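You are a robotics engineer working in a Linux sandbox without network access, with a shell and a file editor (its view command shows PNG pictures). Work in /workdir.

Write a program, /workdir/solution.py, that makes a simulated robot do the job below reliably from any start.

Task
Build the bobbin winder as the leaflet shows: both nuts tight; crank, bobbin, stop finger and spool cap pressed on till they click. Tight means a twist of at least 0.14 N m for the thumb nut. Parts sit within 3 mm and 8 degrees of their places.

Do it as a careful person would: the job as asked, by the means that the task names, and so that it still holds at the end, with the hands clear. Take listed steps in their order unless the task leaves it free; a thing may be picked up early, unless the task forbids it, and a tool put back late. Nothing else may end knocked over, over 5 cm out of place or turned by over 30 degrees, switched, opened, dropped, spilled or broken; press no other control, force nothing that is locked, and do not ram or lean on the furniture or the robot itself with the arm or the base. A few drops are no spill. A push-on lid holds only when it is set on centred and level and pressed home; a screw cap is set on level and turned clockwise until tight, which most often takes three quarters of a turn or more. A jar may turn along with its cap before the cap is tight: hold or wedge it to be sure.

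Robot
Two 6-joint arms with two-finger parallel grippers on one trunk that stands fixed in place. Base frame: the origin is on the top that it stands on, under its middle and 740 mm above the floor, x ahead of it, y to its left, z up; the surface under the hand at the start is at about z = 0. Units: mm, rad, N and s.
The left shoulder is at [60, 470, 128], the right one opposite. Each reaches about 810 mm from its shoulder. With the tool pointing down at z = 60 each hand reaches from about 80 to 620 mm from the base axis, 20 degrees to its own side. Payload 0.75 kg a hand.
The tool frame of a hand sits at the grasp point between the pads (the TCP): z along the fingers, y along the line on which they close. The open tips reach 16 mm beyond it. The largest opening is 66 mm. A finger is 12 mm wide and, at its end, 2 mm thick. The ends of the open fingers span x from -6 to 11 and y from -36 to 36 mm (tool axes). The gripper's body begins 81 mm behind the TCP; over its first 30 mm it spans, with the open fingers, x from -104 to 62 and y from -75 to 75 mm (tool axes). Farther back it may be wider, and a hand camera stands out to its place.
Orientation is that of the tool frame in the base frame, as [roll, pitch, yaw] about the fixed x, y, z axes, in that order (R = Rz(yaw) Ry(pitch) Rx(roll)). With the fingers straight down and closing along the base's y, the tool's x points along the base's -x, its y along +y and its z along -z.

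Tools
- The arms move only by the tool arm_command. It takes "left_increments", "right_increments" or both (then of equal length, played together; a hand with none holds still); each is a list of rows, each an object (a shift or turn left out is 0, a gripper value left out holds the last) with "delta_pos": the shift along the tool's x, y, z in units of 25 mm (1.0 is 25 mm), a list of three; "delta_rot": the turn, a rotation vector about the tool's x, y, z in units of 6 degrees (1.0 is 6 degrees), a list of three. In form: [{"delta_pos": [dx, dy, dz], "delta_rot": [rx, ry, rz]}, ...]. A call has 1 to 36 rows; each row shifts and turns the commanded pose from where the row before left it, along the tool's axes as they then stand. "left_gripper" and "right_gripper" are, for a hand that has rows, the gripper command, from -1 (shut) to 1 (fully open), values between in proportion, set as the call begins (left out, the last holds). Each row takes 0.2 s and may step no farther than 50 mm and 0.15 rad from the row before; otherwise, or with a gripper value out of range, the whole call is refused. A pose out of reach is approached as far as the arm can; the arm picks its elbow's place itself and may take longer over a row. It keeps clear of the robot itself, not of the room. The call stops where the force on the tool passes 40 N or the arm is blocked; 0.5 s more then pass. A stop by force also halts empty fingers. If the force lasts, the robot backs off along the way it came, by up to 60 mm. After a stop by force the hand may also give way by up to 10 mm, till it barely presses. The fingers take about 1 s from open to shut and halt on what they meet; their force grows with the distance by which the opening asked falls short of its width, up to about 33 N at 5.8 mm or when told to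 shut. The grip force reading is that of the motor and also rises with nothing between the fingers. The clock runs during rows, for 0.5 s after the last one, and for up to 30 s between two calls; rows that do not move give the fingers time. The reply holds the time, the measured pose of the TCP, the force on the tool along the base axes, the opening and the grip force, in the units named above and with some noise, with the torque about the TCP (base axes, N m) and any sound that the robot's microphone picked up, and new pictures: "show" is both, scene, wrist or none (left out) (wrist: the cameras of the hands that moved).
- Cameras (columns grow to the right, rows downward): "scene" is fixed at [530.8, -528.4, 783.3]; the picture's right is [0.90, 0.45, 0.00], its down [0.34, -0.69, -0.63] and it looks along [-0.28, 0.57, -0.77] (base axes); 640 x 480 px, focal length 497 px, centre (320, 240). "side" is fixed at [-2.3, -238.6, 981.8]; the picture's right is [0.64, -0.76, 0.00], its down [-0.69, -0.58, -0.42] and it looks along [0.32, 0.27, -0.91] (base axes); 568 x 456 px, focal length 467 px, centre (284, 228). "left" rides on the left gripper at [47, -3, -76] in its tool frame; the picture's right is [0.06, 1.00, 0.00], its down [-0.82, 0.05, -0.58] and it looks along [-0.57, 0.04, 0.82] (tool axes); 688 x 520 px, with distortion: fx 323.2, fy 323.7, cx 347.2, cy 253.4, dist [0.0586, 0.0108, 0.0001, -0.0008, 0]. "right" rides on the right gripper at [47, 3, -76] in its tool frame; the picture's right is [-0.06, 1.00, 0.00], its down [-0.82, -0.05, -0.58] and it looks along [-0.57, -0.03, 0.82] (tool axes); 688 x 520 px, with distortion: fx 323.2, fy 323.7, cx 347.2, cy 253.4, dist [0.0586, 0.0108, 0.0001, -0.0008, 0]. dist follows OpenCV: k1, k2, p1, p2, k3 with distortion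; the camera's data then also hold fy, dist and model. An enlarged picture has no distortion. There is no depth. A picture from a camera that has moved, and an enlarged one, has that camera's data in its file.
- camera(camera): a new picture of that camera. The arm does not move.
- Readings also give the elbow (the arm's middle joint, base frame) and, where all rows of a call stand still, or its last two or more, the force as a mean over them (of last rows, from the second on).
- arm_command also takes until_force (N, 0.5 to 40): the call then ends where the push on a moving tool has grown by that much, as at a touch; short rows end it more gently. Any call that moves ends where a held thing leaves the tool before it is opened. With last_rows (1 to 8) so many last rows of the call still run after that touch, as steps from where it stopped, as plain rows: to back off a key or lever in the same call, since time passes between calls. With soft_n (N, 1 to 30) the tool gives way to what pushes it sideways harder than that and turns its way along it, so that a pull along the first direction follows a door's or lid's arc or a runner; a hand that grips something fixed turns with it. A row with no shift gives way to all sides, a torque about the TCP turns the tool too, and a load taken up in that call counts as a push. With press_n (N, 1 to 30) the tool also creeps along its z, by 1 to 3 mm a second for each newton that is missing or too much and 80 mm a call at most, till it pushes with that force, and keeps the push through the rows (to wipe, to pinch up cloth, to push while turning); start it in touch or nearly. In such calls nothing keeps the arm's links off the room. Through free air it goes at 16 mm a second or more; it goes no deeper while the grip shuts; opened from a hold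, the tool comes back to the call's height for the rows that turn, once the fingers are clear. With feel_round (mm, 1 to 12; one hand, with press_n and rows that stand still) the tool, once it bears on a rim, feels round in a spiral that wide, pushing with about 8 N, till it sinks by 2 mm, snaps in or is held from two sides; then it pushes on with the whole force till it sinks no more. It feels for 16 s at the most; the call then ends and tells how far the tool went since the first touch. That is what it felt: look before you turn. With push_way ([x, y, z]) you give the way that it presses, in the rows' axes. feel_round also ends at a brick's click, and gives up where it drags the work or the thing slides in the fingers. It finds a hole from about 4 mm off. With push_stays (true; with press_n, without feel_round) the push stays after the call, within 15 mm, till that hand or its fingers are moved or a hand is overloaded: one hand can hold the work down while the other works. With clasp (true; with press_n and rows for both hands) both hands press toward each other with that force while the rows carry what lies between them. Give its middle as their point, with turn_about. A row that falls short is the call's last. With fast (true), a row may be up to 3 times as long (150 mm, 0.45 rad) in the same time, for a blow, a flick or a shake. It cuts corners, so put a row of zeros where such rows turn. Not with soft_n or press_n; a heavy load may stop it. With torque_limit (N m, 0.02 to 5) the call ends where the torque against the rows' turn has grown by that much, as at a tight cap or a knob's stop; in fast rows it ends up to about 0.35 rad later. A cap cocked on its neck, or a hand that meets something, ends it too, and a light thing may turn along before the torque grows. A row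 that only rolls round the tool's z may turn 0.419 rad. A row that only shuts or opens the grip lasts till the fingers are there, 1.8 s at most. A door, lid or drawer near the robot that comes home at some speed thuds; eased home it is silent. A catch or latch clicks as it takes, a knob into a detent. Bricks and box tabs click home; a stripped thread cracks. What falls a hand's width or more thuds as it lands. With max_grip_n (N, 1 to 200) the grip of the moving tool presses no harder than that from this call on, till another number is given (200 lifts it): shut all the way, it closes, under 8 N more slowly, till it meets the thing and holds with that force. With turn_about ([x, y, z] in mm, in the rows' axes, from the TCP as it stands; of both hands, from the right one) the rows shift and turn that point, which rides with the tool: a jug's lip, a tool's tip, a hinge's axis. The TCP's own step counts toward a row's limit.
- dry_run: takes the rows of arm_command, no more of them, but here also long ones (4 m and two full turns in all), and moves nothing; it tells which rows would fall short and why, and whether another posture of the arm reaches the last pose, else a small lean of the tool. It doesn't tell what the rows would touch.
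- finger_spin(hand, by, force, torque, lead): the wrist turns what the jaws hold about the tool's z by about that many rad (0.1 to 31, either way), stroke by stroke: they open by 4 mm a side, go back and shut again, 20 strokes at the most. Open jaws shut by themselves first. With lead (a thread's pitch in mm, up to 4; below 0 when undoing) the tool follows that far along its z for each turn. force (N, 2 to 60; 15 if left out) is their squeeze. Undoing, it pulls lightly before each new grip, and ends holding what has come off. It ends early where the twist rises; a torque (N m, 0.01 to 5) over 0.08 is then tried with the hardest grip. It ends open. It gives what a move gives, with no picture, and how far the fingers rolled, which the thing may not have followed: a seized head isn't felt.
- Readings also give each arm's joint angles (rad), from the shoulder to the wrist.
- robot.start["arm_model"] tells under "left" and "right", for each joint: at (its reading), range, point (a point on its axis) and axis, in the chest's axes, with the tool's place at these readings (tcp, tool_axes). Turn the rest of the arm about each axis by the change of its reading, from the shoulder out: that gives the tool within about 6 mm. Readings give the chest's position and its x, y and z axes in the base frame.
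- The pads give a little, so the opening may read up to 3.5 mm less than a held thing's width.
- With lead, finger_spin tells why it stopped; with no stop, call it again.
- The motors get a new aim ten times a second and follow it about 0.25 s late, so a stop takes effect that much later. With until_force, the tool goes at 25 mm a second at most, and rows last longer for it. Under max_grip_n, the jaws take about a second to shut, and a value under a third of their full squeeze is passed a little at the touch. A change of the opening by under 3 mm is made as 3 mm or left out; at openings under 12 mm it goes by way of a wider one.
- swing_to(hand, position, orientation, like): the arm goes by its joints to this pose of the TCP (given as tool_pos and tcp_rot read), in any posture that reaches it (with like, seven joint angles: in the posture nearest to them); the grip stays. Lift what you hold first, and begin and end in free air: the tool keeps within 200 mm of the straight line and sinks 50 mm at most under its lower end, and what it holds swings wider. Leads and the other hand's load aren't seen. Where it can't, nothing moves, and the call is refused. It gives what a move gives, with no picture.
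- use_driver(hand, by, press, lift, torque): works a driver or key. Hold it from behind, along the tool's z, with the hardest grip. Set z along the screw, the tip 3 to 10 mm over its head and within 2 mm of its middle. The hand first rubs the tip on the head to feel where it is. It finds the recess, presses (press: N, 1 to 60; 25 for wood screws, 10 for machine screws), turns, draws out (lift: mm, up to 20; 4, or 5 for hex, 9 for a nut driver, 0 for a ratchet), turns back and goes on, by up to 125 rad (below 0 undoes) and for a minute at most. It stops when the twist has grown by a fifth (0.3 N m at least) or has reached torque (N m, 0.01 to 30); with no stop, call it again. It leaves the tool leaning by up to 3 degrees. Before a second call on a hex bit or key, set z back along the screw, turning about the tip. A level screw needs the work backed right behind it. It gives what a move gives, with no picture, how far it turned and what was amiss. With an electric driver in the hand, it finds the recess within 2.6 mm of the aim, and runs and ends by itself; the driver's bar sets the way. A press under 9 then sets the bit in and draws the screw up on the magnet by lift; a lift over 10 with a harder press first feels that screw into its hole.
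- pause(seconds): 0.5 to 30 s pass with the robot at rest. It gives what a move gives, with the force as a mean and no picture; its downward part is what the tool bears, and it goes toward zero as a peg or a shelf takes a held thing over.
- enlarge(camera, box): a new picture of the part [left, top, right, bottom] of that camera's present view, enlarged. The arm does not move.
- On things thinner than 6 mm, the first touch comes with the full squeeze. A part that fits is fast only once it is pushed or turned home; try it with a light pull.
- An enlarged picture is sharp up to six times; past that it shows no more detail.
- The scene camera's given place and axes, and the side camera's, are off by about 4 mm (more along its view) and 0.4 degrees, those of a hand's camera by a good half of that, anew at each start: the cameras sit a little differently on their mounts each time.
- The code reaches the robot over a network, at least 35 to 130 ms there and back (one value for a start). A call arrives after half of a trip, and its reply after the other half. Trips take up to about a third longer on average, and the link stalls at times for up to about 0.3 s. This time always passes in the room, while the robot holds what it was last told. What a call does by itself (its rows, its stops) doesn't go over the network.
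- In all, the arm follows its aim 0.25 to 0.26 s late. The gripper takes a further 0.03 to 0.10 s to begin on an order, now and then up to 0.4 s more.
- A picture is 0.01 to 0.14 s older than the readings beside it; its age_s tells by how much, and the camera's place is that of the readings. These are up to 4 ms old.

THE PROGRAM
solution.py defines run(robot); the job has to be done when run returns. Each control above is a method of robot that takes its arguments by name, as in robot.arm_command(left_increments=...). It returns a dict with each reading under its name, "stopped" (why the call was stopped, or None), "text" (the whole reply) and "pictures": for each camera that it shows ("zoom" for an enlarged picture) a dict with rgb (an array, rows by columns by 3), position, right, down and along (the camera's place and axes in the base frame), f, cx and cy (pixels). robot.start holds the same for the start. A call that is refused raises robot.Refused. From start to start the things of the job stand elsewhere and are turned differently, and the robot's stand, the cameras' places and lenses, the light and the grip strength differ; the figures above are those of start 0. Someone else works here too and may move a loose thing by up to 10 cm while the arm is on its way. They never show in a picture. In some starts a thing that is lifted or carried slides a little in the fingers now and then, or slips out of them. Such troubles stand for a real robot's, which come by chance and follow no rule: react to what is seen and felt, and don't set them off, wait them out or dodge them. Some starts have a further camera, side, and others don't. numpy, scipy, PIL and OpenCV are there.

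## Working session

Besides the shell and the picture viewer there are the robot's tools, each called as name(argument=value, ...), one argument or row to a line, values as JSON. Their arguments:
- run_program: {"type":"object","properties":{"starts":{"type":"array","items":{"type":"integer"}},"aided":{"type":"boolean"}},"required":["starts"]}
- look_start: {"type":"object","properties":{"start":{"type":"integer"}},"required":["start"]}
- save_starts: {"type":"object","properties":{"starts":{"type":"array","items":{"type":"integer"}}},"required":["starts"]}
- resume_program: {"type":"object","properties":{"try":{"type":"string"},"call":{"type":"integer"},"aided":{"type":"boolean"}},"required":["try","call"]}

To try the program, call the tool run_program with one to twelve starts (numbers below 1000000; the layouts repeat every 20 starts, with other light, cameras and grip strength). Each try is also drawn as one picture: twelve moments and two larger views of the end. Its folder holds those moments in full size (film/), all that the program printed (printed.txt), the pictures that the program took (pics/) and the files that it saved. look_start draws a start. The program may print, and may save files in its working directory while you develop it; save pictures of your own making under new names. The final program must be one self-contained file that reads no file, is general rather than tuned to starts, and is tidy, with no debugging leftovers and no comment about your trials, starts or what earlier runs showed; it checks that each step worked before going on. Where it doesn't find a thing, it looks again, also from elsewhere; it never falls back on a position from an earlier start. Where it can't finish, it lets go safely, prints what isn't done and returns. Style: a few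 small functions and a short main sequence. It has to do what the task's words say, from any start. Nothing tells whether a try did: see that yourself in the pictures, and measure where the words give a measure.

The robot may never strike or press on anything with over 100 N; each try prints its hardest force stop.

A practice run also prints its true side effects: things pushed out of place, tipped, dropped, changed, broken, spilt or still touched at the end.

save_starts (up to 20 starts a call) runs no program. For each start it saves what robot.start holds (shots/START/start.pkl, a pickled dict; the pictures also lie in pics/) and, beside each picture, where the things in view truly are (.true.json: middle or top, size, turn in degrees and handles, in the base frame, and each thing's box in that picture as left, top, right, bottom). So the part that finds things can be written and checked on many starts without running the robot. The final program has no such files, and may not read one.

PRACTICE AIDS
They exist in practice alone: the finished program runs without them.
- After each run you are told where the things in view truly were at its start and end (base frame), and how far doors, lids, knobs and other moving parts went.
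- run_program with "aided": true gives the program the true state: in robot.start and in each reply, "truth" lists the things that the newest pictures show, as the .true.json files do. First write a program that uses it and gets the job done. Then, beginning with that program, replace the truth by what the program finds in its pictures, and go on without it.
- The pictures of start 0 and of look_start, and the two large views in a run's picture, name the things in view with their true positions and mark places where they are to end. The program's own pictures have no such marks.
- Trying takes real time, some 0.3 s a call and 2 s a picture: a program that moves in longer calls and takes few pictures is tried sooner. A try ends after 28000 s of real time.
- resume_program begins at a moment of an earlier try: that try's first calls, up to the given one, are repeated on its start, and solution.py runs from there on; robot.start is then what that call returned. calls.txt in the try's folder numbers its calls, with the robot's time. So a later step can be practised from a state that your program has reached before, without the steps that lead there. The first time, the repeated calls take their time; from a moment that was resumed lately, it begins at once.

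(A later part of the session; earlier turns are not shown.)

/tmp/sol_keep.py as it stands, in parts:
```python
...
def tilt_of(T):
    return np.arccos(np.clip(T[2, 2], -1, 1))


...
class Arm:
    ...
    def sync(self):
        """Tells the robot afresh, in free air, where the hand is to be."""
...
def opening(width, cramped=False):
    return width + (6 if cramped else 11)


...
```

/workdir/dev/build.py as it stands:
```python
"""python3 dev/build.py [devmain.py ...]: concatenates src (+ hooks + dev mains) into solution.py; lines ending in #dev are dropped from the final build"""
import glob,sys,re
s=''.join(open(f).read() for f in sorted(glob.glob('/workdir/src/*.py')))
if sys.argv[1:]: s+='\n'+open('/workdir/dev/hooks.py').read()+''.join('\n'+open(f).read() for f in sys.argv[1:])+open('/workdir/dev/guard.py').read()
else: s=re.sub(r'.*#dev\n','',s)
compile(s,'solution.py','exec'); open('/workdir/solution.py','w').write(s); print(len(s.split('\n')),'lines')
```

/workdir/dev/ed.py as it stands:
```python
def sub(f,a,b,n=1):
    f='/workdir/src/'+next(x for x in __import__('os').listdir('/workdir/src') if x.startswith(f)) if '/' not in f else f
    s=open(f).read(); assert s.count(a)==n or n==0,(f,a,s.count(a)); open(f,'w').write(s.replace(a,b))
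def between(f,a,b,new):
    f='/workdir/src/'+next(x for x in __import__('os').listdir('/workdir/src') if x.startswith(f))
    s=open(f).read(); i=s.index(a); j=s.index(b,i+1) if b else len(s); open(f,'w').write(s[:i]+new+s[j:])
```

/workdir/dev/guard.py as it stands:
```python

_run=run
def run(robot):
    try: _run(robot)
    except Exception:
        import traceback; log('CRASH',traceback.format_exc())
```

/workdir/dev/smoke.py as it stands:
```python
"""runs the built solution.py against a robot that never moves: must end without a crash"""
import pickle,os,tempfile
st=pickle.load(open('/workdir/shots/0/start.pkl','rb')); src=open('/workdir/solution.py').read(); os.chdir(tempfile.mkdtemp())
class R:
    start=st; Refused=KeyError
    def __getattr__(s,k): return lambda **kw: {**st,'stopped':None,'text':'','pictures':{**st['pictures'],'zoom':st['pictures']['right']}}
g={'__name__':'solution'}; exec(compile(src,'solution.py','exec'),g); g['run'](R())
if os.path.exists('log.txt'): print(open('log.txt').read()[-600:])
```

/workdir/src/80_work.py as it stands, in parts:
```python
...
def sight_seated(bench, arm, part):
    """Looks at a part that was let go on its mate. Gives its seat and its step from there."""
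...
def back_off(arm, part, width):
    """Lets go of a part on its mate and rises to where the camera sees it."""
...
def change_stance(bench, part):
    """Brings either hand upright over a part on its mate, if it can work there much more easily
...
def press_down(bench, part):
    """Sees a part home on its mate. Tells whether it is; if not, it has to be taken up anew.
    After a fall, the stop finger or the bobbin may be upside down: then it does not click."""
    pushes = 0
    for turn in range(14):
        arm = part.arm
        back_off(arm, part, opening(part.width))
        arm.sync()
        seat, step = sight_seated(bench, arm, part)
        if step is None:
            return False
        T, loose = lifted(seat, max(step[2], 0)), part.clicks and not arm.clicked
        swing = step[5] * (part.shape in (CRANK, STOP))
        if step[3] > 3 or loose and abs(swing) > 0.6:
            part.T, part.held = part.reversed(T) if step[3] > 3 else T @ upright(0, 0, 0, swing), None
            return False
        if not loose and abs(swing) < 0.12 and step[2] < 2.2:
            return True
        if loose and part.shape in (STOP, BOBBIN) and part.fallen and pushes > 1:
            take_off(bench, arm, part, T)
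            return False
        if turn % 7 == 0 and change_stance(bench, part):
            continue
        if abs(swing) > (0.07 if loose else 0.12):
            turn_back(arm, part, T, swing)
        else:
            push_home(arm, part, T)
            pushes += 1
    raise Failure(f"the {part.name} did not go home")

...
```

```bash
cd /workdir && cat runs/056_start106/log.txt | cut -c1-220
```

```text
START 23:47:19
  base 1066 [-0.14 -0.34 -0.76 -0.33  0.03  0.  ] share 0.79
  inspect 1067 [-0.03 -0.07  1.61  0.23  0.18 -0.  ] score 0.72 share 0.89
PLAN spool pin right 1069 [260.   -60.     2.97] yaw 76 286 lean 137
  seen 1076 [ 0.23 -0.28  0.03  0.45 -0.31 -0.  ] score 0.76 share 0.88
  grasp [-1.54  0.43 -0.26 -0.11 -0.26  0.68] width 4.2
  held 1086 [ 0.06 -0.05  0.64  1.48 -0.2   0.04] tilt 89.7 share 0.90 0.67 pinch [ 2.63 -0.09 15.12]
  set down [1.39 1.65 5.85 1.1  0.57 0.53] [-5.7 -5.9 10.8]
PLAN spool pin right 1095 [340.     0.     2.97] yaw 106 286 lean 90
  seen 1100 [ 2.23  3.47 -0.33 -0.21 -0.06  2.22] score 0.78 share 0.64
  grasp [ 0.41 -0.75 -0.59  0.29  0.14 -0.43] width 4.8
  held 1113 [ 0.63 -0.05  1.26 -0.42 -1.06  0.  ] tilt 88.4 share 0.77 0.68 pinch [ 2.56 -0.05 14.75]
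  set down [-0.79 -0.12 -0.12  0.18  0.32  0.01] [ -8.7 -10.4   6.4]
PLAN spool pin right 1121 seated yaw 286 90 lean 43
  seen 1126 [1.06 1.08 0.19 0.09 0.03 0.61] score 0.80 share 0.59
  grasp [ 1.69  0.23  2.33  0.25 -0.22 -0.14] width 4.5
  held 1137 [ 0.9  -0.11 -0.38  0.05  0.12 -0.  ] tilt 0.4 share 0.89 0.88 pinch [ 1.94 -0.07 18.16]
  base 1138 [0.2  0.21 0.37 1.78 0.13 0.23] share 0.86
   engage False 1147 [-1.99  1.31  0.05  0.05  0.14  0.38] F [-1.9 -4.8  5.4] w 4.8
  held 1152 [-0.05  0.65  0.05 -0.85 -0.08 -0.01] tilt 0.8 share 0.89 0.80 pinch [ 1.95 -0.01 18.16]
  base 1153 [ 0.08  0.18  0.41  1.69 -0.07 -0.22] share 0.88
   engage True 1162 [-0.73 -1.11 -5.57 -0.49  0.18  0.21] F [-2.1 -4.7  1.8] w 4.8
   down lead 14.0 1163 [ -0.02   0.21 -14.1   -0.24   0.16  -0.01] F [1.9 0.4 4.4] w 4.8
  base 1170 [ 0. -0.  0.  0.  0.  0.] share 0.00
TROUBLE 1173 the base is not where it was (array([256.64, -93.51, 241.23]), 16.6)
  found spool pin 0.53 [152.62 150.81  18.89] tilt 90
PLAN spool pin right 1184 [  60.   -160.      2.77] yaw 290 170 lean 90
  seen 1189 [10.21 -7.18 -0.3   0.06  0.02  3.57] score 0.05 share 0.19
TROUBLE 1189 the spool pin is not where it was (array([168.89, 100.68,  43.52]), 16.6)
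  found spool pin 0.59 [182.2   60.7   30.64] tilt 0
PLAN spool pin left 1199 seated yaw 285 240 lean -0
  seen 1204 [ 0.87  4.09 -5.03  0.48  0.33  0.  ] score 0.59 share 0.74
  grasp [-0.33 -0.18  1.38  0.2  -0.03  0.45] width 4.8
  held 1218 [-0.04 -0.06  8.6  -0.04 -0.52 -0.  ] tilt 0.5 share 0.79 0.87 pinch [ 3.19 -0.09 21.2 ]
  base 1219 [-1.25 -0.42  0.2  -0.08 -0.32 -0.15] share 0.81
   engage True 1226 [ 0.25  1.3  -6.59  0.78 -0.22  0.11] F [-1.4  5.9 -0.7] w 4.8
   down lead 14.0 1227 [  0.27   0.26 -13.89  -0.02   0.24   0.19] F [ 0.7 -1.8  9.6] w 4.8
  base 1234 [-0.13 -0.09 -0.39 -0.27 -0.23  0.01] share 0.79
  inspect 1235 [-0.4  -0.63  0.06  0.    0.42  0.  ] score 0.63 share 0.89
CHECKPOINT 11 1235 clock 1992.7 23:51:45 cpu 28
PLAN felt pad left 1235 seated yaw 303 75 lean -0
  seen 1240 [ 0.61 -1.   -1.52 -0.13 -0.04 -0.  ] score 0.91 share 0.86
  grasp [-0.87  0.26 -1.36  0.03 -0.09  0.37] width 33.6
  held 1252 [ 0.32 -0.02 -0.11 -0.06  2.47  0.  ] tilt 3.0 share 0.77 0.57 pinch [ 2.22 -0.01  9.74]
  base 1253 [ 0.67  1.65 -0.36  0.02 -0.16 -0.06] share 0.79
  mate spool pin [0.01 0.06 0.02] share 0.90
   engage True 1258 [-0.65  0.25 -4.18  0.04 -0.15 -0.44] F [-0.9  3.   1.7] w 33.6
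   down lead 68.0 1259 [  0.49  -0.68 -67.6    0.23   0.27   0.35] F [-0.5 -0.9  6.5] w 33.6
  base 1266 [ 0.45  0.23  0.06  0.04 -0.11 -0.1 ] share 0.77
  inspect 1267 [ 0.27 -0.38 -0.39  0.41  0.04 -0.  ] score 0.88 share 0.85
CHECKPOINT 12 1267 clock 2041.4 23:52:55 cpu 34
PLAN thread spool left 1267 seated yaw 270 285 lean -0
  seen 1273 [-1.55 -2.92 -1.18 -0.76  0.12  0.  ] score 0.78 share 0.78
  grasp [ 0.31 -0.61 -0.36 -0.15 -0.14  0.04] width 28.2
  held 1283 [ 0.37 -0.15 -0.08  0.13  0.13  0.  ] tilt 0.9 share 0.77 0.77 pinch [ 3.61 -0.05 10.75]
  base 1284 [-0.19 -2.3  -0.37 -0.03 -0.19 -0.23] share 0.80
  mate spool pin [-0.01 -0.04  0.01] share 0.90
   engage True 1292 [-0.35  0.9  -6.56  0.65  0.07 -0.11] F [-2.   7.6 -1.4] w 28.2
   down lead 64.0 1293 [  0.01   0.56 -64.33   0.42   0.24   0.3 ] F [ 0. -2. 13.] w 28.2
  base 1300 [-0.06 -0.08 -1.25 -0.32 -0.38  0.23] share 0.76
  inspect 1301 [ 0.15 -0.52  0.93  0.34  0.29 -0.  ] score 0.94 share 0.80
CHECKPOINT 13 1301 clock 2095.2 23:54:14 cpu 42
PLAN spool cap left 1301 seated yaw 315 285 lean -0
  seen 1306 [-0.88  0.22  1.12 -0.14  0.07  0.  ] score 0.87 share 0.81
  grasp [-0.41  0.19 -1.58  0.07 -0.15 -0.13] width 17.6
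  held 1316 [-0.24 -0.06 -0.25  0.08  0.16 -0.  ] tilt 0.6 share 0.87 0.87 pinch [ 2.02 -0.03  9.37]
  base 1317 [ 0.16 -0.73  0.01  0.29 -0.09 -0.2 ] share 0.73
  mate spool pin [ 0.17 -0.59  0.02] share 0.89
   engage True 1322 [-0.38  0.89 -4.75  0.46  0.1  -0.17] F [-0.2  4.3  0.4] w 17.6
   down lead 11.0 1323 [  0.33  -0.49 -10.47  -0.04  -0.02  -0.08] F [ 1.2 -2.3  8.8] w 17.6
  base 1330 [-0.2   1.23 -0.55 -0.45 -0.23  0.16] share 0.78
  inspect 1331 [ 0.02 -0.31  1.53  0.52  0.15 -0.  ] score 0.89 share 0.84
   stance 0.1 best 0.0 left
      press z 99.6 [-1.1  1.6 10.1] [ 0.79 -7.36 -4.89 -0.63  3.28  0.96] 9.3
      press z 99.5 [ 1.4 -0.6 17.3] [ -0.11 -18.6  -13.66   0.02   4.99   0.41] 9.3
      press z 99.1 [ 1.5 -4.6 25. ] [  0.9  -28.72 -15.84   1.22   0.66  -0.31] 9.3
   call 1340 arm_command | clock: 2153.5 / left joints allow a turn about the tool's z of: [2.967, -2.967] / head pan, tilt: [-0.25, 1.016] / heard: snap
      press z 98.4 [ 1.1 -3.8 27.8] [ -0.79 -32.89 -18.17   0.56   0.52  -0.  ] 9.3
  base 1346 [-0.19  0.13 -0.49 -0.56 -0.33  0.05] share 0.79
  inspect 1347 [ 0.14 -0.1   0.25  0.58  0.26  0.  ] score 0.89 share 0.84
CHECKPOINT 14 1347 clock 2159.0 23:56:11 cpu 51
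END 2170.9
```

```bash
cd /workdir && python3 - <<'E'
import cv2,numpy as np
ims=[cv2.resize(cv2.imread(f'runs/056_start106/{n}.jpg'),(520,393)) for n in ('1153_base','1170_base','1189_seen','1204_seen','1218_held','1235_insp')]
cv2.imwrite('/tmp/m.png',np.vstack([np.hstack(ims[:3]),np.hstack(ims[3:])]))
E
```

```text
(no output)
```

View /tmp/m.png

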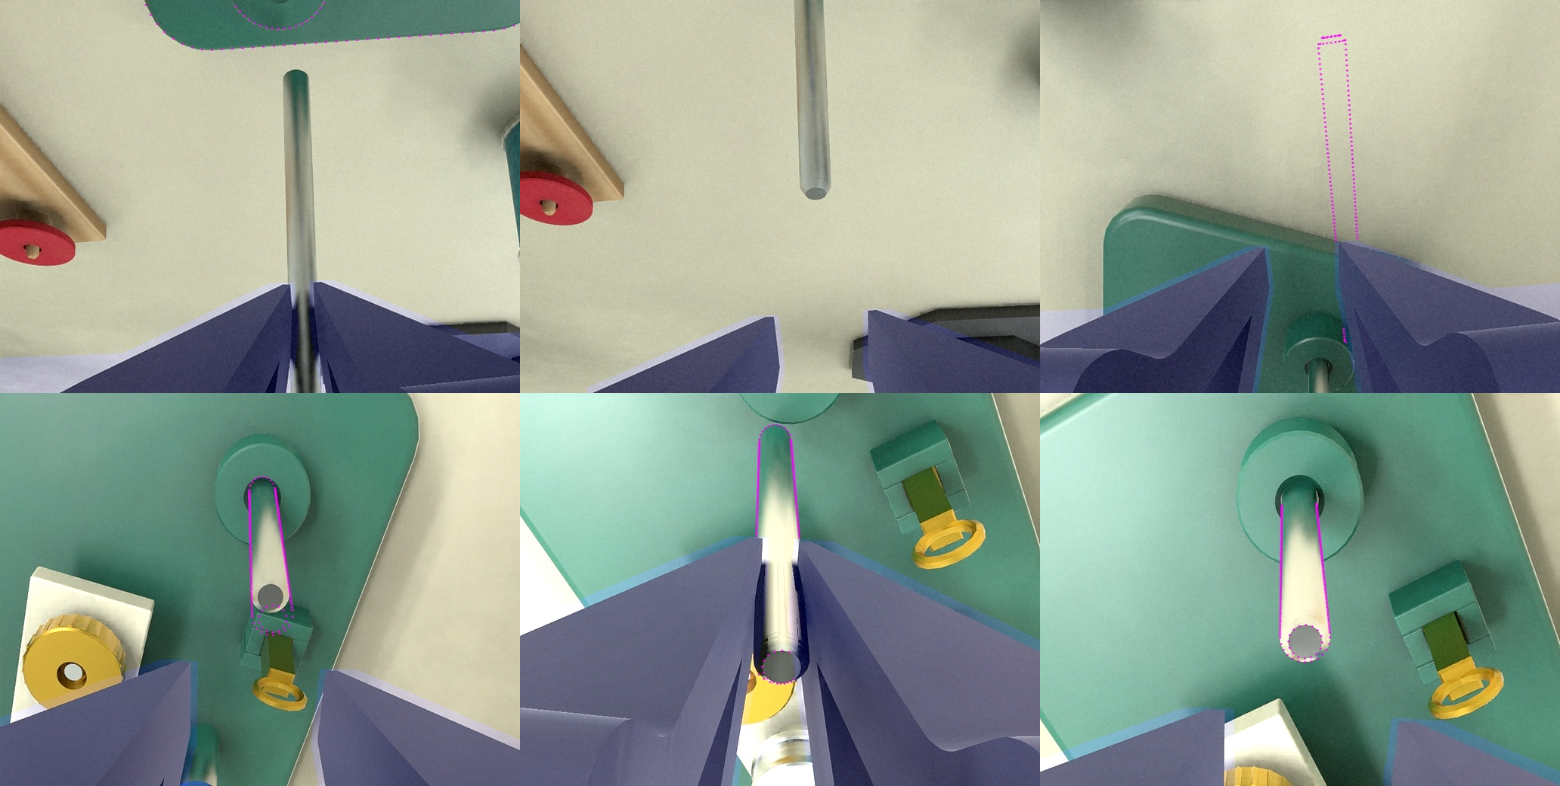

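```bash
cd /workdir && export OMP_NUM_THREADS=1 && python3 - <<'E'
exec(open('dev/ed.py').read())
sub('80','''        back_off(arm, part, opening(part.width))
        arm.sync()
        seat, step = sight_seated(bench, arm, part)
''','''        back_off(arm, part, opening(part.width))
        if tilt_of(arm.hand) < 2.6 and change_stance(bench, part):
            continue
        arm.sync()
        seat, step = sight_seated(bench, arm, part)
''')
E
: > dev/resume.txt; python3 dev/build.py dev/m_none.py && python3 -W ignore dev/smoke.py | tail -5; cp -r src /tmp/src_ctx12a
```

```text
2084 lines
Not fitted: drive wheel, idler hub, rubber tyre, spindle, bridge plate, thumb nut, thumb nut, bobbin, crank, stop finger, thread guide, spool pin, felt pad, thread spool, spool cap
START 23:57:27
FAILED 24 the base was not found
END 0.0
```

run_program(
  starts=[110,111,112,113,114,115,116,117,118,119,120,121],
)

```text
start 110: the program ran to its end; ended at 1747 s after 1120 calls; force stops 0; side effects: none; picture: runs/057_start110/film.png
truly, at the start (base frame, mm): drive wheel middle [138.0, -222.0, 24.0], turned 34.0 degrees; idler hub middle [253.0, 251.0, 7.0], turned 134.0 degrees; rubber tyre middle [352.0, 408.0, 5.0], turned 61.0 degrees; spindle middle [332.0, 333.0, 23.0], turned -73.0 degrees; bridge plate middle [393.0, 38.0, 16.0], turned -120.0 degrees; spool pin middle [423.0, 237.0, 49.0], turned -80.0 degrees; felt pad middle [405.0, 339.0, 20.0], turned -80.0 degrees; thread spool middle [103.0, 247.0, 26.0], turned -2.0 degrees; thread guide middle [414.0, 288.0, 32.0], turned -80.0 degrees; thumb nut middle [273.0, -317.0, 7.0], turned -127.0 degrees; thumb nut middle [293.0, -208.0, 7.0], turned 41.0 degrees; crank middle [363.0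, -310.0, 8.0], turned 177.0 degrees; bobbin middle [184.0, 231.0, 6.0], turned 57.0 degrees; stop finger middle [143.0, -123.0, 6.0], turned 105.0 degrees; spool cap middle [387.0, -85.0, 6.0], turned 35.0 degrees; bridge rest middle [393.0, 39.0, 6.0], turned -120.0 degrees
truly, at the end (base frame, mm): drive wheel middle [247.0, -31.0, 42.0], turned 19.0 degrees; idler hub middle [247.0, 12.0, 25.0], turned 88.0 degrees; rubber tyre middle [247.0, 12.0, 26.0], turned -12.0 degrees; spindle middle [247.0, 37.0, 41.0], turned -119.0 degrees; bridge plate middle [248.0, -6.0, 38.0], turned -90.0 degrees; spool pin middle [278.0, 109.0, 57.0], turned -106.0 degrees; felt pad middle [278.0, 109.0, 32.0], turned -150.0 degrees; thread spool middle [278.0, 108.0, 60.0], turned 12.0 degrees; thread guide middle [292.0, 76.0, 40.0], turned -89.0 degrees; thumb nut middle [248.0, -76.0, 48.0], turned -120.0 degrees; thumb nut middle [247.0, 66.0, 48.0], turned -151.0 degrees; crank middle [248.0, -47.0, 73.0], turned -89.0 degrees; bobbin middle [247.0, 37.0, 56.0], turned 42.0 degrees; stop finger middle [274.0, 38.0, 56.0], turned -91.0 degrees; spool cap middle [278.0, 109.0, 93.0], turned -101.0 degrees; pin rest middle [415.0, 285.0, 13.0], turned -80.0 degrees
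thumb nut: out of reach
thumb nut: out of reach
The bobbin winder is built.

start 111: the program ran to its end; ended at 1792 s after 1109 calls; force stops 0; side effects: none; picture: runs/057_start111/film.png
truly, at the start (base frame, mm): drive wheel middle [90.0, -244.0, 24.0], turned -91.0 degrees; idler hub middle [290.0, 375.0, 7.0], turned -45.0 degrees; rubber tyre middle [121.0, 211.0, 5.0], turned -144.0 degrees; spindle middle [200.0, 403.0, 23.0], turned -134.0 degrees; bridge plate middle [324.0, 68.0, 16.0], turned -101.0 degrees; spool pin middle [411.0, 136.0, 49.0], turned -92.0 degrees; felt pad middle [415.0, 240.0, 20.0], turned -92.0 degrees; thread spool middle [290.0, 254.0, 26.0], turned 37.0 degrees; thread guide middle [413.0, 188.0, 32.0], turned -92.0 degrees; thumb nut middle [267.0, -144.0, 7.0], turned -52.0 degrees; thumb nut middle [312.0, -329.0, 7.0], turned 73.0 degrees; crank middle [403.0, -162.0, 8.0], turned -131.0 degrees; bobbin middle [124.0, 340.0, 6.0], turned 27.0 degrees; stop finger middle [256.0, -200.0, 6.0], turned -84.0 degrees; spool cap middle [170.0, -156.0, 6.0], turned 10.0 degrees; winder base middle [220.0, 30.0, 29.0], turned -90.0 degrees
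truly, at the end (base frame, mm): drive wheel middle [200.0, -26.0, 42.0], turned -103.0 degrees; idler hub middle [198.0, 17.0, 25.0], turned -103.0 degrees; rubber tyre middle [199.0, 17.0, 26.0], turned -157.0 degrees; spindle middle [198.0, 42.0, 41.0], turned 175.0 degrees; bridge plate middle [198.0, -1.0, 38.0], turned -88.0 degrees; spool pin middle [228.0, 114.0, 57.0], turned -103.0 degrees; felt pad middle [228.0, 115.0, 32.0], turned 47.0 degrees; thread spool middle [228.0, 114.0, 60.0], turned 23.0 degrees; thread guide middle [243.0, 82.0, 40.0], turned -88.0 degrees; thumb nut middle [201.0, -71.0, 48.0], turned -92.0 degrees; thumb nut middle [197.0, 71.0, 48.0], turned 107.0 degrees; crank middle [200.0, -42.0, 73.0], turned -88.0 degrees; bobbin middle [198.0, 42.0, 56.0], turned 45.0 degrees; stop finger middle [225.0, 43.0, 56.0], turned -89.0 degrees; spool cap middle [228.0, 114.0, 93.0], turned 11.0 degrees; pin rest middle [412.0, 188.0, 13.0], turned -92.0 degrees
The bobbin winder is built.

start 112: the program ran to its end; ended at 1695 s after 1119 calls; force stops 0; side effects: none; picture: runs/057_start112/film.png
truly, at the start (base frame, mm): drive wheel middle [41.0, -242.0, 24.0], turned -60.0 degrees; idler hub middle [439.0, 54.0, 7.0], turned -14.0 degrees; rubber tyre middle [412.0, 265.0, 5.0], turned -6.0 degrees; spindle middle [247.0, 230.0, 23.0], turned 58.0 degrees; bridge plate middle [414.0, -123.0, 16.0], turned -101.0 degrees; spool pin middle [362.0, 80.0, 49.0], turned -91.0 degrees; felt pad middle [365.0, 184.0, 20.0], turned -91.0 degrees; thread spool middle [170.0, 89.0, 26.0], turned -176.0 degrees; thread guide middle [364.0, 132.0, 32.0], turned -91.0 degrees; thumb nut middle [356.0, -19.0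, 7.0], turned 172.0 degrees; thumb nut middle [215.0, -484.0, 7.0], turned 103.0 degrees; crank middle [248.0, -251.0, 8.0], turned -4.0 degrees; bobbin middle [217.0, 99.0, 6.0], turned 3.0 degrees; stop finger middle [331.0, -246.0, 6.0], turned -77.0 degrees; spool cap middle [269.0, -386.0, 6.0], turned 112.0 degrees; winder base middle [270.0, -70.0, 29.0], turned -90.0 degrees
truly, at the end (base frame, mm): drive wheel middle [245.0, -124.0, 42.0], turned -93.0 degrees; idler hub middle [245.0, -81.0, 25.0], turned 107.0 degrees; rubber tyre middle [245.0, -81.0, 26.0], turned -61.0 degrees; spindle middle [244.0, -55.0, 41.0], turned 32.0 degrees; bridge plate middle [245.0, -97.0, 38.0], turned -89.0 degrees; spool pin middle [275.0, 17.0, 57.0], turned -116.0 degrees; felt pad middle [275.0, 16.0, 32.0], turned -133.0 degrees; thread spool middle [275.0, 16.0, 60.0], turned -162.0 degrees; thread guide middle [289.0, -17.0, 40.0], turned -89.0 degrees; thumb nut middle [244.0, -27.0, 48.0], turned 179.0 degrees; thumb nut middle [246.0, -169.0, 48.0], turned -4.0 degrees; crank middle [246.0, -139.0, 73.0], turned -89.0 degrees; bobbin middle [244.0, -55.0, 56.0], turned -53.0 degrees; stop finger middle [272.0, -54.0, 56.0], turned -90.0 degrees; spool cap middle [275.0, 16.0, 93.0], turned 158.0 degrees; pin rest middle [364.0, 130.0, 13.0], turned -91.0 degrees
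The bobbin winder is built.

start 113: the program ran to its end; ended at 1548 s after 998 calls; force stops 0; side effects: none; picture: runs/057_start113/film.png
truly, at the start (base frame, mm): drive wheel middle [83.0, -249.0, 24.0], turned 139.0 degrees; idler hub middle [445.0, -35.0, 7.0], turned -82.0 degrees; rubber tyre middle [239.0, 315.0, 5.0], turned 20.0 degrees; spindle middle [242.0, 137.0, 23.0], turned -131.0 degrees; bridge plate middle [335.0, 23.0, 16.0], turned -112.0 degrees; spool pin middle [357.0, 173.0, 49.0], turned -88.0 degrees; felt pad middle [354.0, 277.0, 20.0], turned -88.0 degrees; thread spool middle [420.0, 306.0, 26.0], turned -165.0 degrees; thread guide middle [355.0, 225.0, 32.0], turned -88.0 degrees; thumb nut middle [317.0, -201.0, 7.0], turned -108.0 degrees; thumb nut middle [355.0, -289.0, 7.0], turned -175.0 degrees; crank middle [475.0, -297.0, 8.0], turned 18.0 degrees; bobbin middle [277.0, 230.0, 6.0], turned 36.0 degrees; stop finger middle [166.0, -205.0, 6.0], turned 98.0 degrees; spool cap middle [376.0, -113.0, 6.0], turned -83.0 degrees; pin rest middle [355.0, 225.0, 13.0], turned -88.0 degrees
truly, at the end (base frame, mm): drive wheel middle [200.0, -81.0, 42.0], turned 131.0 degrees; idler hub middle [198.0, -37.0, 25.0], turned 105.0 degrees; rubber tyre middle [198.0, -37.0, 26.0], turned -25.0 degrees; spindle middle [196.0, -12.0, 41.0], turned -142.0 degrees; bridge plate middle [199.0, -54.0, 38.0], turned -87.0 degrees; spool pin middle [224.0, 61.0, 57.0], turned -111.0 degrees; felt pad middle [224.0, 61.0, 32.0], turned -131.0 degrees; thread spool middle [224.0, 61.0, 60.0], turned 154.0 degrees; thread guide middle [239.0, 29.0, 40.0], turned -87.0 degrees; thumb nut middle [194.0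, 16.0, 48.0], turned -97.0 degrees; thumb nut middle [203.0, -126.0, 48.0], turned -137.0 degrees; crank middle [201.0, -96.0, 73.0], turned -86.0 degrees; bobbin middle [196.0, -12.0, 56.0], turned 9.0 degrees; stop finger middle [223.0, -10.0, 56.0], turned -90.0 degrees; spool cap middle [224.0, 61.0, 93.0], turned -111.0 degrees; pin rest middle [357.0, 221.0, 13.0], turned -88.0 degrees
The bobbin winder is built.

start 114: the program ran to its end; ended at 566 s after 372 calls; force stops 2, the hardest at 40 N; side effects: winder bridge is still touched; picture: runs/057_start114/film.png
truly, at the start (base frame, mm): drive wheel middle [266.0, -149.0, 24.0], turned 174.0 degrees; idler hub middle [193.0, 212.0, 7.0], turned 165.0 degrees; rubber tyre middle [39.0, 161.0, 5.0], turned 73.0 degrees; spindle middle [369.0, -37.0, 23.0], turned 39.0 degrees; bridge plate middle [286.0, 32.0, 16.0], turned -97.0 degrees; spool pin middle [306.0, 171.0, 49.0], turned -97.0 degrees; felt pad middle [319.0, 275.0, 20.0], turned -97.0 degrees; thread spool middle [164.0, 349.0, 26.0], turned -69.0 degrees; thread guide middle [312.0, 223.0, 32.0], turned -97.0 degrees; thumb nut middle [364.0, -231.0, 7.0], turned -52.0 degrees; thumb nut middle [268.0, -224.0, 7.0], turned 38.0 degrees; crank middle [-28.0, -252.0, 8.0], turned 136.0 degrees; bobbin middle [352.0, 96.0, 6.0], turned -38.0 degrees; stop finger middle [94.0, -4.0, 6.0], turned 4.0 degrees; spool cap middle [120.0, -294.0, 6.0], turned 34.0 degrees; leaflet middle [508.0, 49.0, 133.0], turned -91.0 degrees
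truly, at the end (base frame, mm): drive wheel middle [144.0, -63.0, 42.0], turned -176.0 degrees; idler hub middle [148.0, -20.0, 25.0], turned 129.0 degrees; rubber tyre middle [148.0, -20.0, 26.0], turned 69.0 degrees; spindle middle [151.0, 5.0, 41.0], turned 50.0 degrees; bridge plate middle [253.0, -116.0, 293.0], turned -91.0 degrees; spool pin middle [306.0, 171.0, 49.0], turned -97.0 degrees; felt pad middle [319.0, 275.0, 20.0], turned -97.0 degrees; thread spool middle [164.0, 349.0, 26.0], turned -69.0 degrees; thread guide middle [312.0, 223.0, 32.0], turned -97.0 degrees; thumb nut middle [364.0, -231.0, 7.0], turned -52.0 degrees; thumb nut middle [268.0, -224.0, 7.0], turned 38.0 degrees; crank middle [-28.0, -252.0, 8.0], turned 136.0 degrees; bobbin middle [352.0, 96.0, 6.0], turned -38.0 degrees; stop finger middle [94.0, -4.0, 6.0], turned 4.0 degrees; spool cap middle [120.0, -294.0, 6.0], turned 34.0 degrees; pin rest middle [312.0, 223.0, 13.0], turned -97.0 degrees
bridge plate: stopped in row 6 (right hand): the force on the tool passed its limit at 40 N (the readings are from after the stop); the commanded pose is now the measured one
bridge plate: stopped in row 7 (right hand): the force on the tool passed its limit at 40 N (the readings are from after the stop); the commanded pose is now the measured one
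bridge plate: out of reach
Stopped: there is no place to put the bridge plate down
Stopped: there is no place to put the bridge plate down
Not fitted: bridge plate, thumb nut, thumb nut, bobbin, crank, stop finger, thread guide, spool pin, felt pad, thread spool, spool cap

start 115: the program ran to its end; ended at 1925 s after 1231 calls; force stops 0; side effects: none; picture: runs/057_start115/film.png
truly, at the start (base frame, mm): drive wheel middle [216.0, -232.0, 24.0], turned -31.0 degrees; idler hub middle [508.0, 213.0, 7.0], turned 180.0 degrees; rubber tyre middle [425.0, 348.0, 5.0], turned -21.0 degrees; spindle middle [216.0, 182.0, 23.0], turned 152.0 degrees; bridge plate middle [323.0, -40.0, 16.0], turned -87.0 degrees; spool pin middle [423.0, 159.0, 49.0], turned -88.0 degrees; felt pad middle [420.0, 263.0, 20.0], turned -88.0 degrees; thread spool middle [-3.0, 105.0, 26.0], turned -172.0 degrees; thread guide middle [422.0, 211.0, 32.0], turned -88.0 degrees; thumb nut middle [128.0, -115.0, 7.0], turned 58.0 degrees; thumb nut middle [89.0, -314.0, 7.0], turned -37.0 degrees; crank middle [293.0, -342.0, 8.0], turned -68.0 degrees; bobbin middle [336.0, 93.0, 6.0], turned 126.0 degrees; stop finger middle [140.0, -221.0, 6.0], turned 35.0 degrees; spool cap middle [395.0, -227.0, 6.0], turned 157.0 degrees; pin rest middle [422.0, 211.0, 13.0], turned -88.0 degrees
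truly, at the end (base frame, mm): drive wheel middle [200.0, -75.0, 42.0], turned -15.0 degrees; rubber tyre middle [199.0, -32.0, 26.0], turned -95.0 degrees; spindle middle [199.0, -6.0, 41.0], turned 138.0 degrees; bridge plate middle [200.0, -48.0, 38.0], turned -89.0 degrees; spool pin middle [230.0, 65.0, 57.0], turned -106.0 degrees; felt pad middle [230.0, 65.0, 32.0], turned -149.0 degrees; thread spool middle [230.0, 66.0, 60.0], turned -170.0 degrees; thread guide middle [244.0, 33.0, 40.0], turned -89.0 degrees; thumb nut middle [201.0, -120.0, 48.0], turned -8.0 degrees; thumb nut middle [198.0, 22.0, 48.0], turned -48.0 degrees; crank middle [200.0, -90.0, 73.0], turned -89.0 degrees; bobbin middle [199.0, -6.0, 56.0], turned 113.0 degrees; stop finger middle [226.0, -6.0, 56.0], turned -87.0 degrees; spool cap middle [230.0, 65.0, 93.0], turned 9.0 degrees; pin rest middle [422.0, 210.0, 13.0], turned -88.0 degrees; bridge rest middle [322.0, -39.0, 6.0], turned -87.0 degrees
The bobbin winder is built.

start 116: the program ran to its end; ended at 1797 s after 1156 calls; force stops 0; side effects: none; picture: runs/057_start116/film.png
truly, at the start (base frame, mm): drive wheel middle [287.0, -237.0, 24.0], turned 40.0 degrees; idler hub middle [54.0, 111.0, 7.0], turned -66.0 degrees; rubber tyre middle [195.0, 537.0, 5.0], turned 62.0 degrees; spindle middle [407.0, 308.0, 23.0], turned 87.0 degrees; bridge plate middle [343.0, 43.0, 16.0], turned -116.0 degrees; spool pin middle [306.0, 260.0, 49.0], turned -105.0 degrees; felt pad middle [334.0, 360.0, 20.0], turned -105.0 degrees; thread spool middle [210.0, 246.0, 26.0], turned -77.0 degrees; thread guide middle [320.0, 310.0, 32.0], turned -105.0 degrees; thumb nut middle [441.0,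 -180.0, 7.0], turned -65.0 degrees; thumb nut middle [213.0, -212.0, 7.0], turned 54.0 degrees; crank middle [440.0, -12.0, 8.0], turned 53.0 degrees; bobbin middle [429.0, 206.0, 6.0], turned -137.0 degrees; stop finger middle [183.0, -141.0, 6.0], turned 38.0 degrees; spool cap middle [394.0, -110.0, 6.0], turned -108.0 degrees; bridge rest middle [343.0, 44.0, 6.0], turned -116.0 degrees
truly, at the end (base frame, mm): drive wheel middle [205.0, 33.0, 42.0], turned 67.0 degrees; rubber tyre middle [205.0, 76.0, 26.0], turned 33.0 degrees; spindle middle [205.0, 102.0, 41.0], turned -153.0 degrees; bridge plate middle [206.0, 59.0, 38.0], turned -90.0 degrees; spool pin middle [237.0, 173.0, 57.0], turned -123.0 degrees; felt pad middle [238.0, 173.0, 32.0], turned -14.0 degrees; thread spool middle [237.0, 173.0, 60.0], turned -77.0 degrees; thread guide middle [251.0, 140.0, 40.0], turned -90.0 degrees; thumb nut middle [205.0, 130.0, 48.0], turned -45.0 degrees; thumb nut middle [205.0, -12.0, 48.0], turned 39.0 degrees; crank middle [205.0, 18.0, 73.0], turned -90.0 degrees; bobbin middle [205.0, 102.0, 56.0], turned 175.0 degrees; stop finger middle [233.0, 102.0, 56.0], turned -90.0 degrees; spool cap middle [237.0, 173.0, 93.0], turned -65.0 degrees; pin rest middle [322.0, 310.0, 13.0], turned -105.0 degrees; winder base middle [219.0, 78.0, 29.0], turned -90.0 degrees
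rubber tyre: the fingers did not get to the rubber tyre
rubber tyre: the base is not where it was
bobbin: the bobbin is not where it was
The bobbin winder is built.

start 117: the program ran to its end; ended at 1951 s after 1306 calls; force stops 0; side effects: none; picture: runs/057_start117/film.png
truly, at the start (base frame, mm): drive wheel middle [250.0, -286.0, 24.0], turned 59.0 degrees; idler hub middle [433.0, 114.0, 7.0], turned 17.0 degrees; rubber tyre middle [209.0, 312.0, 5.0], turned -79.0 degrees; spindle middle [81.0, 259.0, 23.0], turned 59.0 degrees; bridge plate middle [324.0, 66.0, 16.0], turned -80.0 degrees; spool pin middle [338.0, 198.0, 49.0], turned -91.0 degrees; felt pad middle [341.0, 302.0, 20.0], turned -91.0 degrees; thread spool middle [165.0, 249.0, 26.0], turned -14.0 degrees; thread guide middle [340.0, 250.0, 32.0], turned -91.0 degrees; thumb nut middle [284.0, -217.0, 7.0], turned -43.0 degrees; thumb nut middle [328.0, -141.0, 7.0], turned -67.0 degrees; crank middle [410.0, -10.0, 8.0], turned 132.0 degrees; bobbin middle [426.0, 271.0, 6.0], turned 7.0 degrees; stop finger middle [77.0, 11.0, 6.0], turned -61.0 degrees; spool cap middle [434.0, -134.0, 6.0], turned -43.0 degrees; bridge rest middle [323.0, 67.0, 6.0], turned -80.0 degrees
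truly, at the end (base frame, mm): drive wheel middle [204.0, 33.0, 42.0], turned 87.0 degrees; idler hub middle [204.0, 77.0, 25.0], turned -17.0 degrees; rubber tyre middle [205.0, 76.0, 26.0], turned -115.0 degrees; spindle middle [205.0, 102.0, 41.0], turned 75.0 degrees; bridge plate middle [205.0, 59.0, 38.0], turned -91.0 degrees; spool pin middle [237.0, 173.0, 57.0], turned -104.0 degrees; felt pad middle [238.0, 173.0, 32.0], turned -150.0 degrees; thread spool middle [238.0, 173.0, 60.0], turned -16.0 degrees; thread guide middle [251.0, 140.0, 40.0], turned -90.0 degrees; thumb nut middle [204.0, -12.0, 48.0], turned -42.0 degrees; thumb nut middle [205.0, 130.0, 48.0], turned -42.0 degrees; crank middle [204.0, 18.0, 73.0], turned -90.0 degrees; bobbin middle [205.0, 102.0, 56.0], turned -25.0 degrees; stop finger middle [232.0, 102.0, 56.0], turned -92.0 degrees; spool cap middle [238.0, 173.0, 93.0], turned 2.0 degrees; pin rest middle [340.0, 249.0, 13.0], turned -91.0 degrees
thumb nut: the thumb nut is not where it was
The bobbin winder is built.

start 118: the program ran to its end; ended at 1791 s after 1121 calls; force stops 0; side effects: none; picture: runs/057_start118/film.png
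truly, at the start (base frame, mm): drive wheel middle [311.0, -199.0, 24.0], turned 116.0 degrees; idler hub middle [87.0, 213.0, 7.0], turned 146.0 degrees; rubber tyre middle [220.0, 285.0, 5.0], turned 114.0 degrees; spindle middle [457.0, 310.0, 23.0], turned -71.0 degrees; bridge plate middle [318.0, -29.0, 16.0], turned -93.0 degrees; spool pin middle [337.0, 102.0, 49.0], turned -99.0 degrees; felt pad middle [353.0, 204.0, 20.0], turned -99.0 degrees; thread spool middle [224.0, 410.0, 26.0], turned 107.0 degrees; thread guide middle [345.0, 153.0, 32.0], turned -99.0 degrees; thumb nut middle [216.0, -354.0, 7.0], turned -35.0 degrees; thumb nut middle [398.0, -192.0, 7.0], turned -36.0 degrees; crank middle [155.0, -222.0, 8.0], turned 125.0 degrees; bobbin middle [508.0, 280.0, 6.0], turned 28.0 degrees; stop finger middle [403.0, -19.0, 6.0], turned 121.0 degrees; spool cap middle [446.0, -291.0, 6.0], turned 110.0 degrees; pin rest middle [345.0, 153.0, 13.0], turned -99.0 degrees
truly, at the end (base frame, mm): drive wheel middle [202.0, -76.0, 42.0], turned 148.0 degrees; bridge plate middle [202.0, -50.0, 38.0], turned -87.0 degrees; spool pin middle [228.0, 66.0, 57.0], turned -114.0 degrees; felt pad middle [228.0, 66.0, 32.0], turned -148.0 degrees; thread spool middle [228.0, 66.0, 60.0], turned 48.0 degrees; thread guide middle [244.0, 33.0, 40.0], turned -87.0 degrees; thumb nut middle [204.0, -121.0, 48.0], turned -18.0 degrees; thumb nut middle [198.0, 21.0, 48.0], turned -108.0 degrees; crank middle [203.0, -91.0, 73.0], turned -87.0 degrees; bobbin middle [199.0, -7.0, 56.0], turned 63.0 degrees; stop finger middle [227.0, -6.0, 56.0], turned -86.0 degrees; spool cap middle [228.0, 66.0, 93.0], turned -9.0 degrees; pin rest middle [345.0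, 151.0, 13.0], turned -99.0 degrees; thread cone middle [600.0, 475.0, 57.0], turned -20.0 degrees; thread cone middle [625.0, 550.0, 57.0], turned -90.0 degrees; bridge rest middle [317.0, -28.0, 6.0], turned -93.0 degrees
The bobbin winder is built.

start 119: the program ran to its end; ended at 1670 s after 1049 calls; force stops 0; side effects: none; picture: runs/057_start119/film.png
truly, at the start (base frame, mm): drive wheel middle [78.0, -255.0, 24.0], turned 152.0 degrees; idler hub middle [443.0, 161.0, 7.0], turned 19.0 degrees; rubber tyre middle [83.0, 211.0, 5.0], turned 174.0 degrees; spindle middle [384.0, 211.0, 23.0], turned -7.0 degrees; bridge plate middle [396.0, 1.0, 16.0], turned -101.0 degrees; spool pin middle [312.0, 248.0, 49.0], turned -70.0 degrees; felt pad middle [276.0, 346.0, 20.0], turned -70.0 degrees; thread spool middle [499.0, 312.0, 26.0], turned -140.0 degrees; thread guide middle [294.0, 297.0, 32.0], turned -70.0 degrees; thumb nut middle [487.0, -14.0, 7.0], turned -80.0 degrees; thumb nut middle [185.0, -102.0, 7.0], turned -166.0 degrees; crank middle [267.0, -263.0, 8.0], turned 21.0 degrees; bobbin middle [379.0, 438.0, 6.0], turned -30.0 degrees; stop finger middle [246.0, -145.0, 6.0], turned -30.0 degrees; spool cap middle [291.0, -374.0, 6.0], turned 16.0 degrees; bridge rest middle [396.0, 2.0, 6.0], turned -101.0 degrees
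truly, at the end (base frame, mm): drive wheel middle [245.0, -24.0, 42.0], turned 118.0 degrees; idler hub middle [246.0, 19.0, 25.0], turned -26.0 degrees; rubber tyre middle [246.0, 19.0, 26.0], turned 172.0 degrees; spindle middle [247.0, 45.0, 41.0], turned -38.0 degrees; bridge plate middle [245.0, 2.0, 38.0], turned -92.0 degrees; spool pin middle [281.0, 115.0, 57.0], turned -88.0 degrees; felt pad middle [281.0, 115.0, 32.0], turned -138.0 degrees; thread spool middle [281.0, 115.0, 60.0], turned 172.0 degrees; thread guide middle [294.0, 81.0, 40.0], turned -92.0 degrees; thumb nut middle [248.0, 73.0, 48.0], turned 143.0 degrees; thumb nut middle [243.0, -69.0, 48.0], turned 107.0 degrees; crank middle [244.0, -40.0, 73.0], turned -91.0 degrees; bobbin middle [247.0, 45.0, 56.0], turned -107.0 degrees; stop finger middle [274.0, 44.0, 56.0], turned -94.0 degrees; spool cap middle [281.0, 115.0, 93.0], turned -122.0 degrees; pin rest middle [295.0, 294.0, 13.0], turned -70.0 degrees
The bobbin winder is built.

start 120: the program ran to its end; ended at 1978 s after 1249 calls; force stops 0; side effects: none; picture: runs/057_start120/film.png
truly, at the start (base frame, mm): drive wheel middle [409.0, -213.0, 24.0], turned -56.0 degrees; idler hub middle [338.0, 364.0, 7.0], turned 83.0 degrees; rubber tyre middle [362.0, 229.0, 5.0], turned -157.0 degrees; spindle middle [430.0, 352.0, 23.0], turned 24.0 degrees; bridge plate middle [338.0, -53.0, 16.0], turned -100.0 degrees; spool pin middle [296.0, 150.0, 49.0], turned -89.0 degrees; felt pad middle [294.0, 254.0, 20.0], turned -89.0 degrees; thread spool middle [203.0, 394.0, 26.0], turned -97.0 degrees; thread guide middle [295.0, 202.0, 32.0], turned -89.0 degrees; thumb nut middle [481.0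, -251.0, 7.0], turned 100.0 degrees; thumb nut middle [267.0, -340.0, 7.0], turned 145.0 degrees; crank middle [185.0, -277.0, 8.0], turned 6.0 degrees; bobbin middle [325.0, 68.0, 6.0], turned 76.0 degrees; stop finger middle [277.0, -193.0, 6.0], turned -72.0 degrees; spool cap middle [59.0, -181.0, 6.0], turned -130.0 degrees; bridge rest middle [338.0, -52.0, 6.0], turned -100.0 degrees
truly, at the end (base frame, mm): drive wheel middle [202.0, -75.0, 42.0], turned -5.0 degrees; idler hub middle [201.0, -32.0, 25.0], turned 14.0 degrees; rubber tyre middle [201.0, -32.0, 26.0], turned 160.0 degrees; spindle middle [200.0, -7.0, 41.0], turned -32.0 degrees; bridge plate middle [202.0, -50.0, 38.0], turned -89.0 degrees; spool pin middle [230.0, 65.0, 57.0], turned -97.0 degrees; felt pad middle [230.0, 65.0, 32.0], turned -134.0 degrees; thread spool middle [230.0, 66.0, 60.0], turned -140.0 degrees; thread guide middle [245.0, 32.0, 40.0], turned -88.0 degrees; thumb nut middle [199.0, 21.0, 48.0], turned -83.0 degrees; thumb nut middle [203.0, -121.0, 48.0], turned 160.0 degrees; crank middle [202.0, -91.0, 73.0], turned -89.0 degrees; bobbin middle [200.0, -7.0, 56.0], turned 63.0 degrees; stop finger middle [228.0, -5.0, 56.0], turned -94.0 degrees; spool cap middle [230.0, 65.0, 93.0], turned 51.0 degrees; pin rest middle [296.0, 200.0, 13.0], turned -89.0 degrees
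bridge plate: stopped in row 7 (right hand): the held thing left the tool; the commanded pose is now the measured one
bridge plate: the bridge plate is out of reach
bridge plate: the bridge plate is out of reach
The bobbin winder is built.

start 121: the program ran to its end; ended at 1336 s after 845 calls; force stops 0; side effects: none; picture: runs/057_start121/film.png
truly, at the start (base frame, mm): drive wheel middle [405.0, -365.0, 24.0], turned -83.0 degrees; idler hub middle [133.0, 292.0, 7.0], turned 68.0 degrees; rubber tyre middle [193.0, 203.0, 5.0], turned -76.0 degrees; spindle middle [443.0, 161.0, 23.0], turned -126.0 degrees; bridge plate middle [366.0, 75.0, 16.0], turned -88.0 degrees; spool pin middle [347.0, 249.0, 49.0], turned -85.0 degrees; felt pad middle [338.0, 353.0, 20.0], turned -85.0 degrees; thread spool middle [440.0, 271.0, 26.0], turned -18.0 degrees; thread guide middle [343.0, 301.0, 32.0], turned -85.0 degrees; thumb nut middle [106.0, -141.0, 7.0], turned 42.0 degrees; thumb nut middle [427.0, -126.0, 7.0], turned 151.0 degrees; crank middle [459.0, -55.0, 8.0], turned -8.0 degrees; bobbin middle [467.0, -3.0, 6.0], turned -31.0 degrees; stop finger middle [242.0, -160.0, 6.0], turned -108.0 degrees; spool cap middle [331.0, -250.0, 6.0], turned -41.0 degrees; bridge rest middle [366.0, 76.0, 6.0], turned -88.0 degrees
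truly, at the end (base frame, mm): drive wheel middle [251.0, -22.0, 42.0], turned 6.0 degrees; idler hub middle [252.0, 21.0, 25.0], turned 50.0 degrees; rubber tyre middle [252.0, 21.0, 26.0], turned -104.0 degrees; spindle middle [252.0, 47.0, 41.0], turned -154.0 degrees; bridge plate middle [252.0, 4.0, 38.0], turned -91.0 degrees; spool pin middle [347.0, 249.0, 49.0], turned -85.0 degrees; felt pad middle [338.0, 353.0, 20.0], turned -85.0 degrees; thread spool middle [440.0, 271.0, 26.0], turned -18.0 degrees; thread guide middle [343.0, 301.0, 32.0], turned -85.0 degrees; thumb nut middle [251.0, -67.0, 48.0], turned -36.0 degrees; thumb nut middle [253.0, 75.0, 54.0], turned 64.0 degrees; crank middle [459.0, -55.0, 8.0], turned -8.0 degrees; bobbin middle [467.0, -3.0, 6.0], turned -31.0 degrees; stop finger middle [242.0, -160.0, 6.0], turned -108.0 degrees; spool cap middle [331.0, -250.0, 6.0], turned -41.0 degrees; pin rest middle [343.0, 301.0, 13.0], turned -85.0 degrees
drive wheel: the drive wheel is not where it was
thumb nut: out of reach
thumb nut: out of reach
thumb nut: out of reach
Stopped: the thumb nut was not found
Not fitted: thumb nut, bobbin, crank, stop finger, thread guide, spool pin, felt pad, thread spool, spool cap
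```

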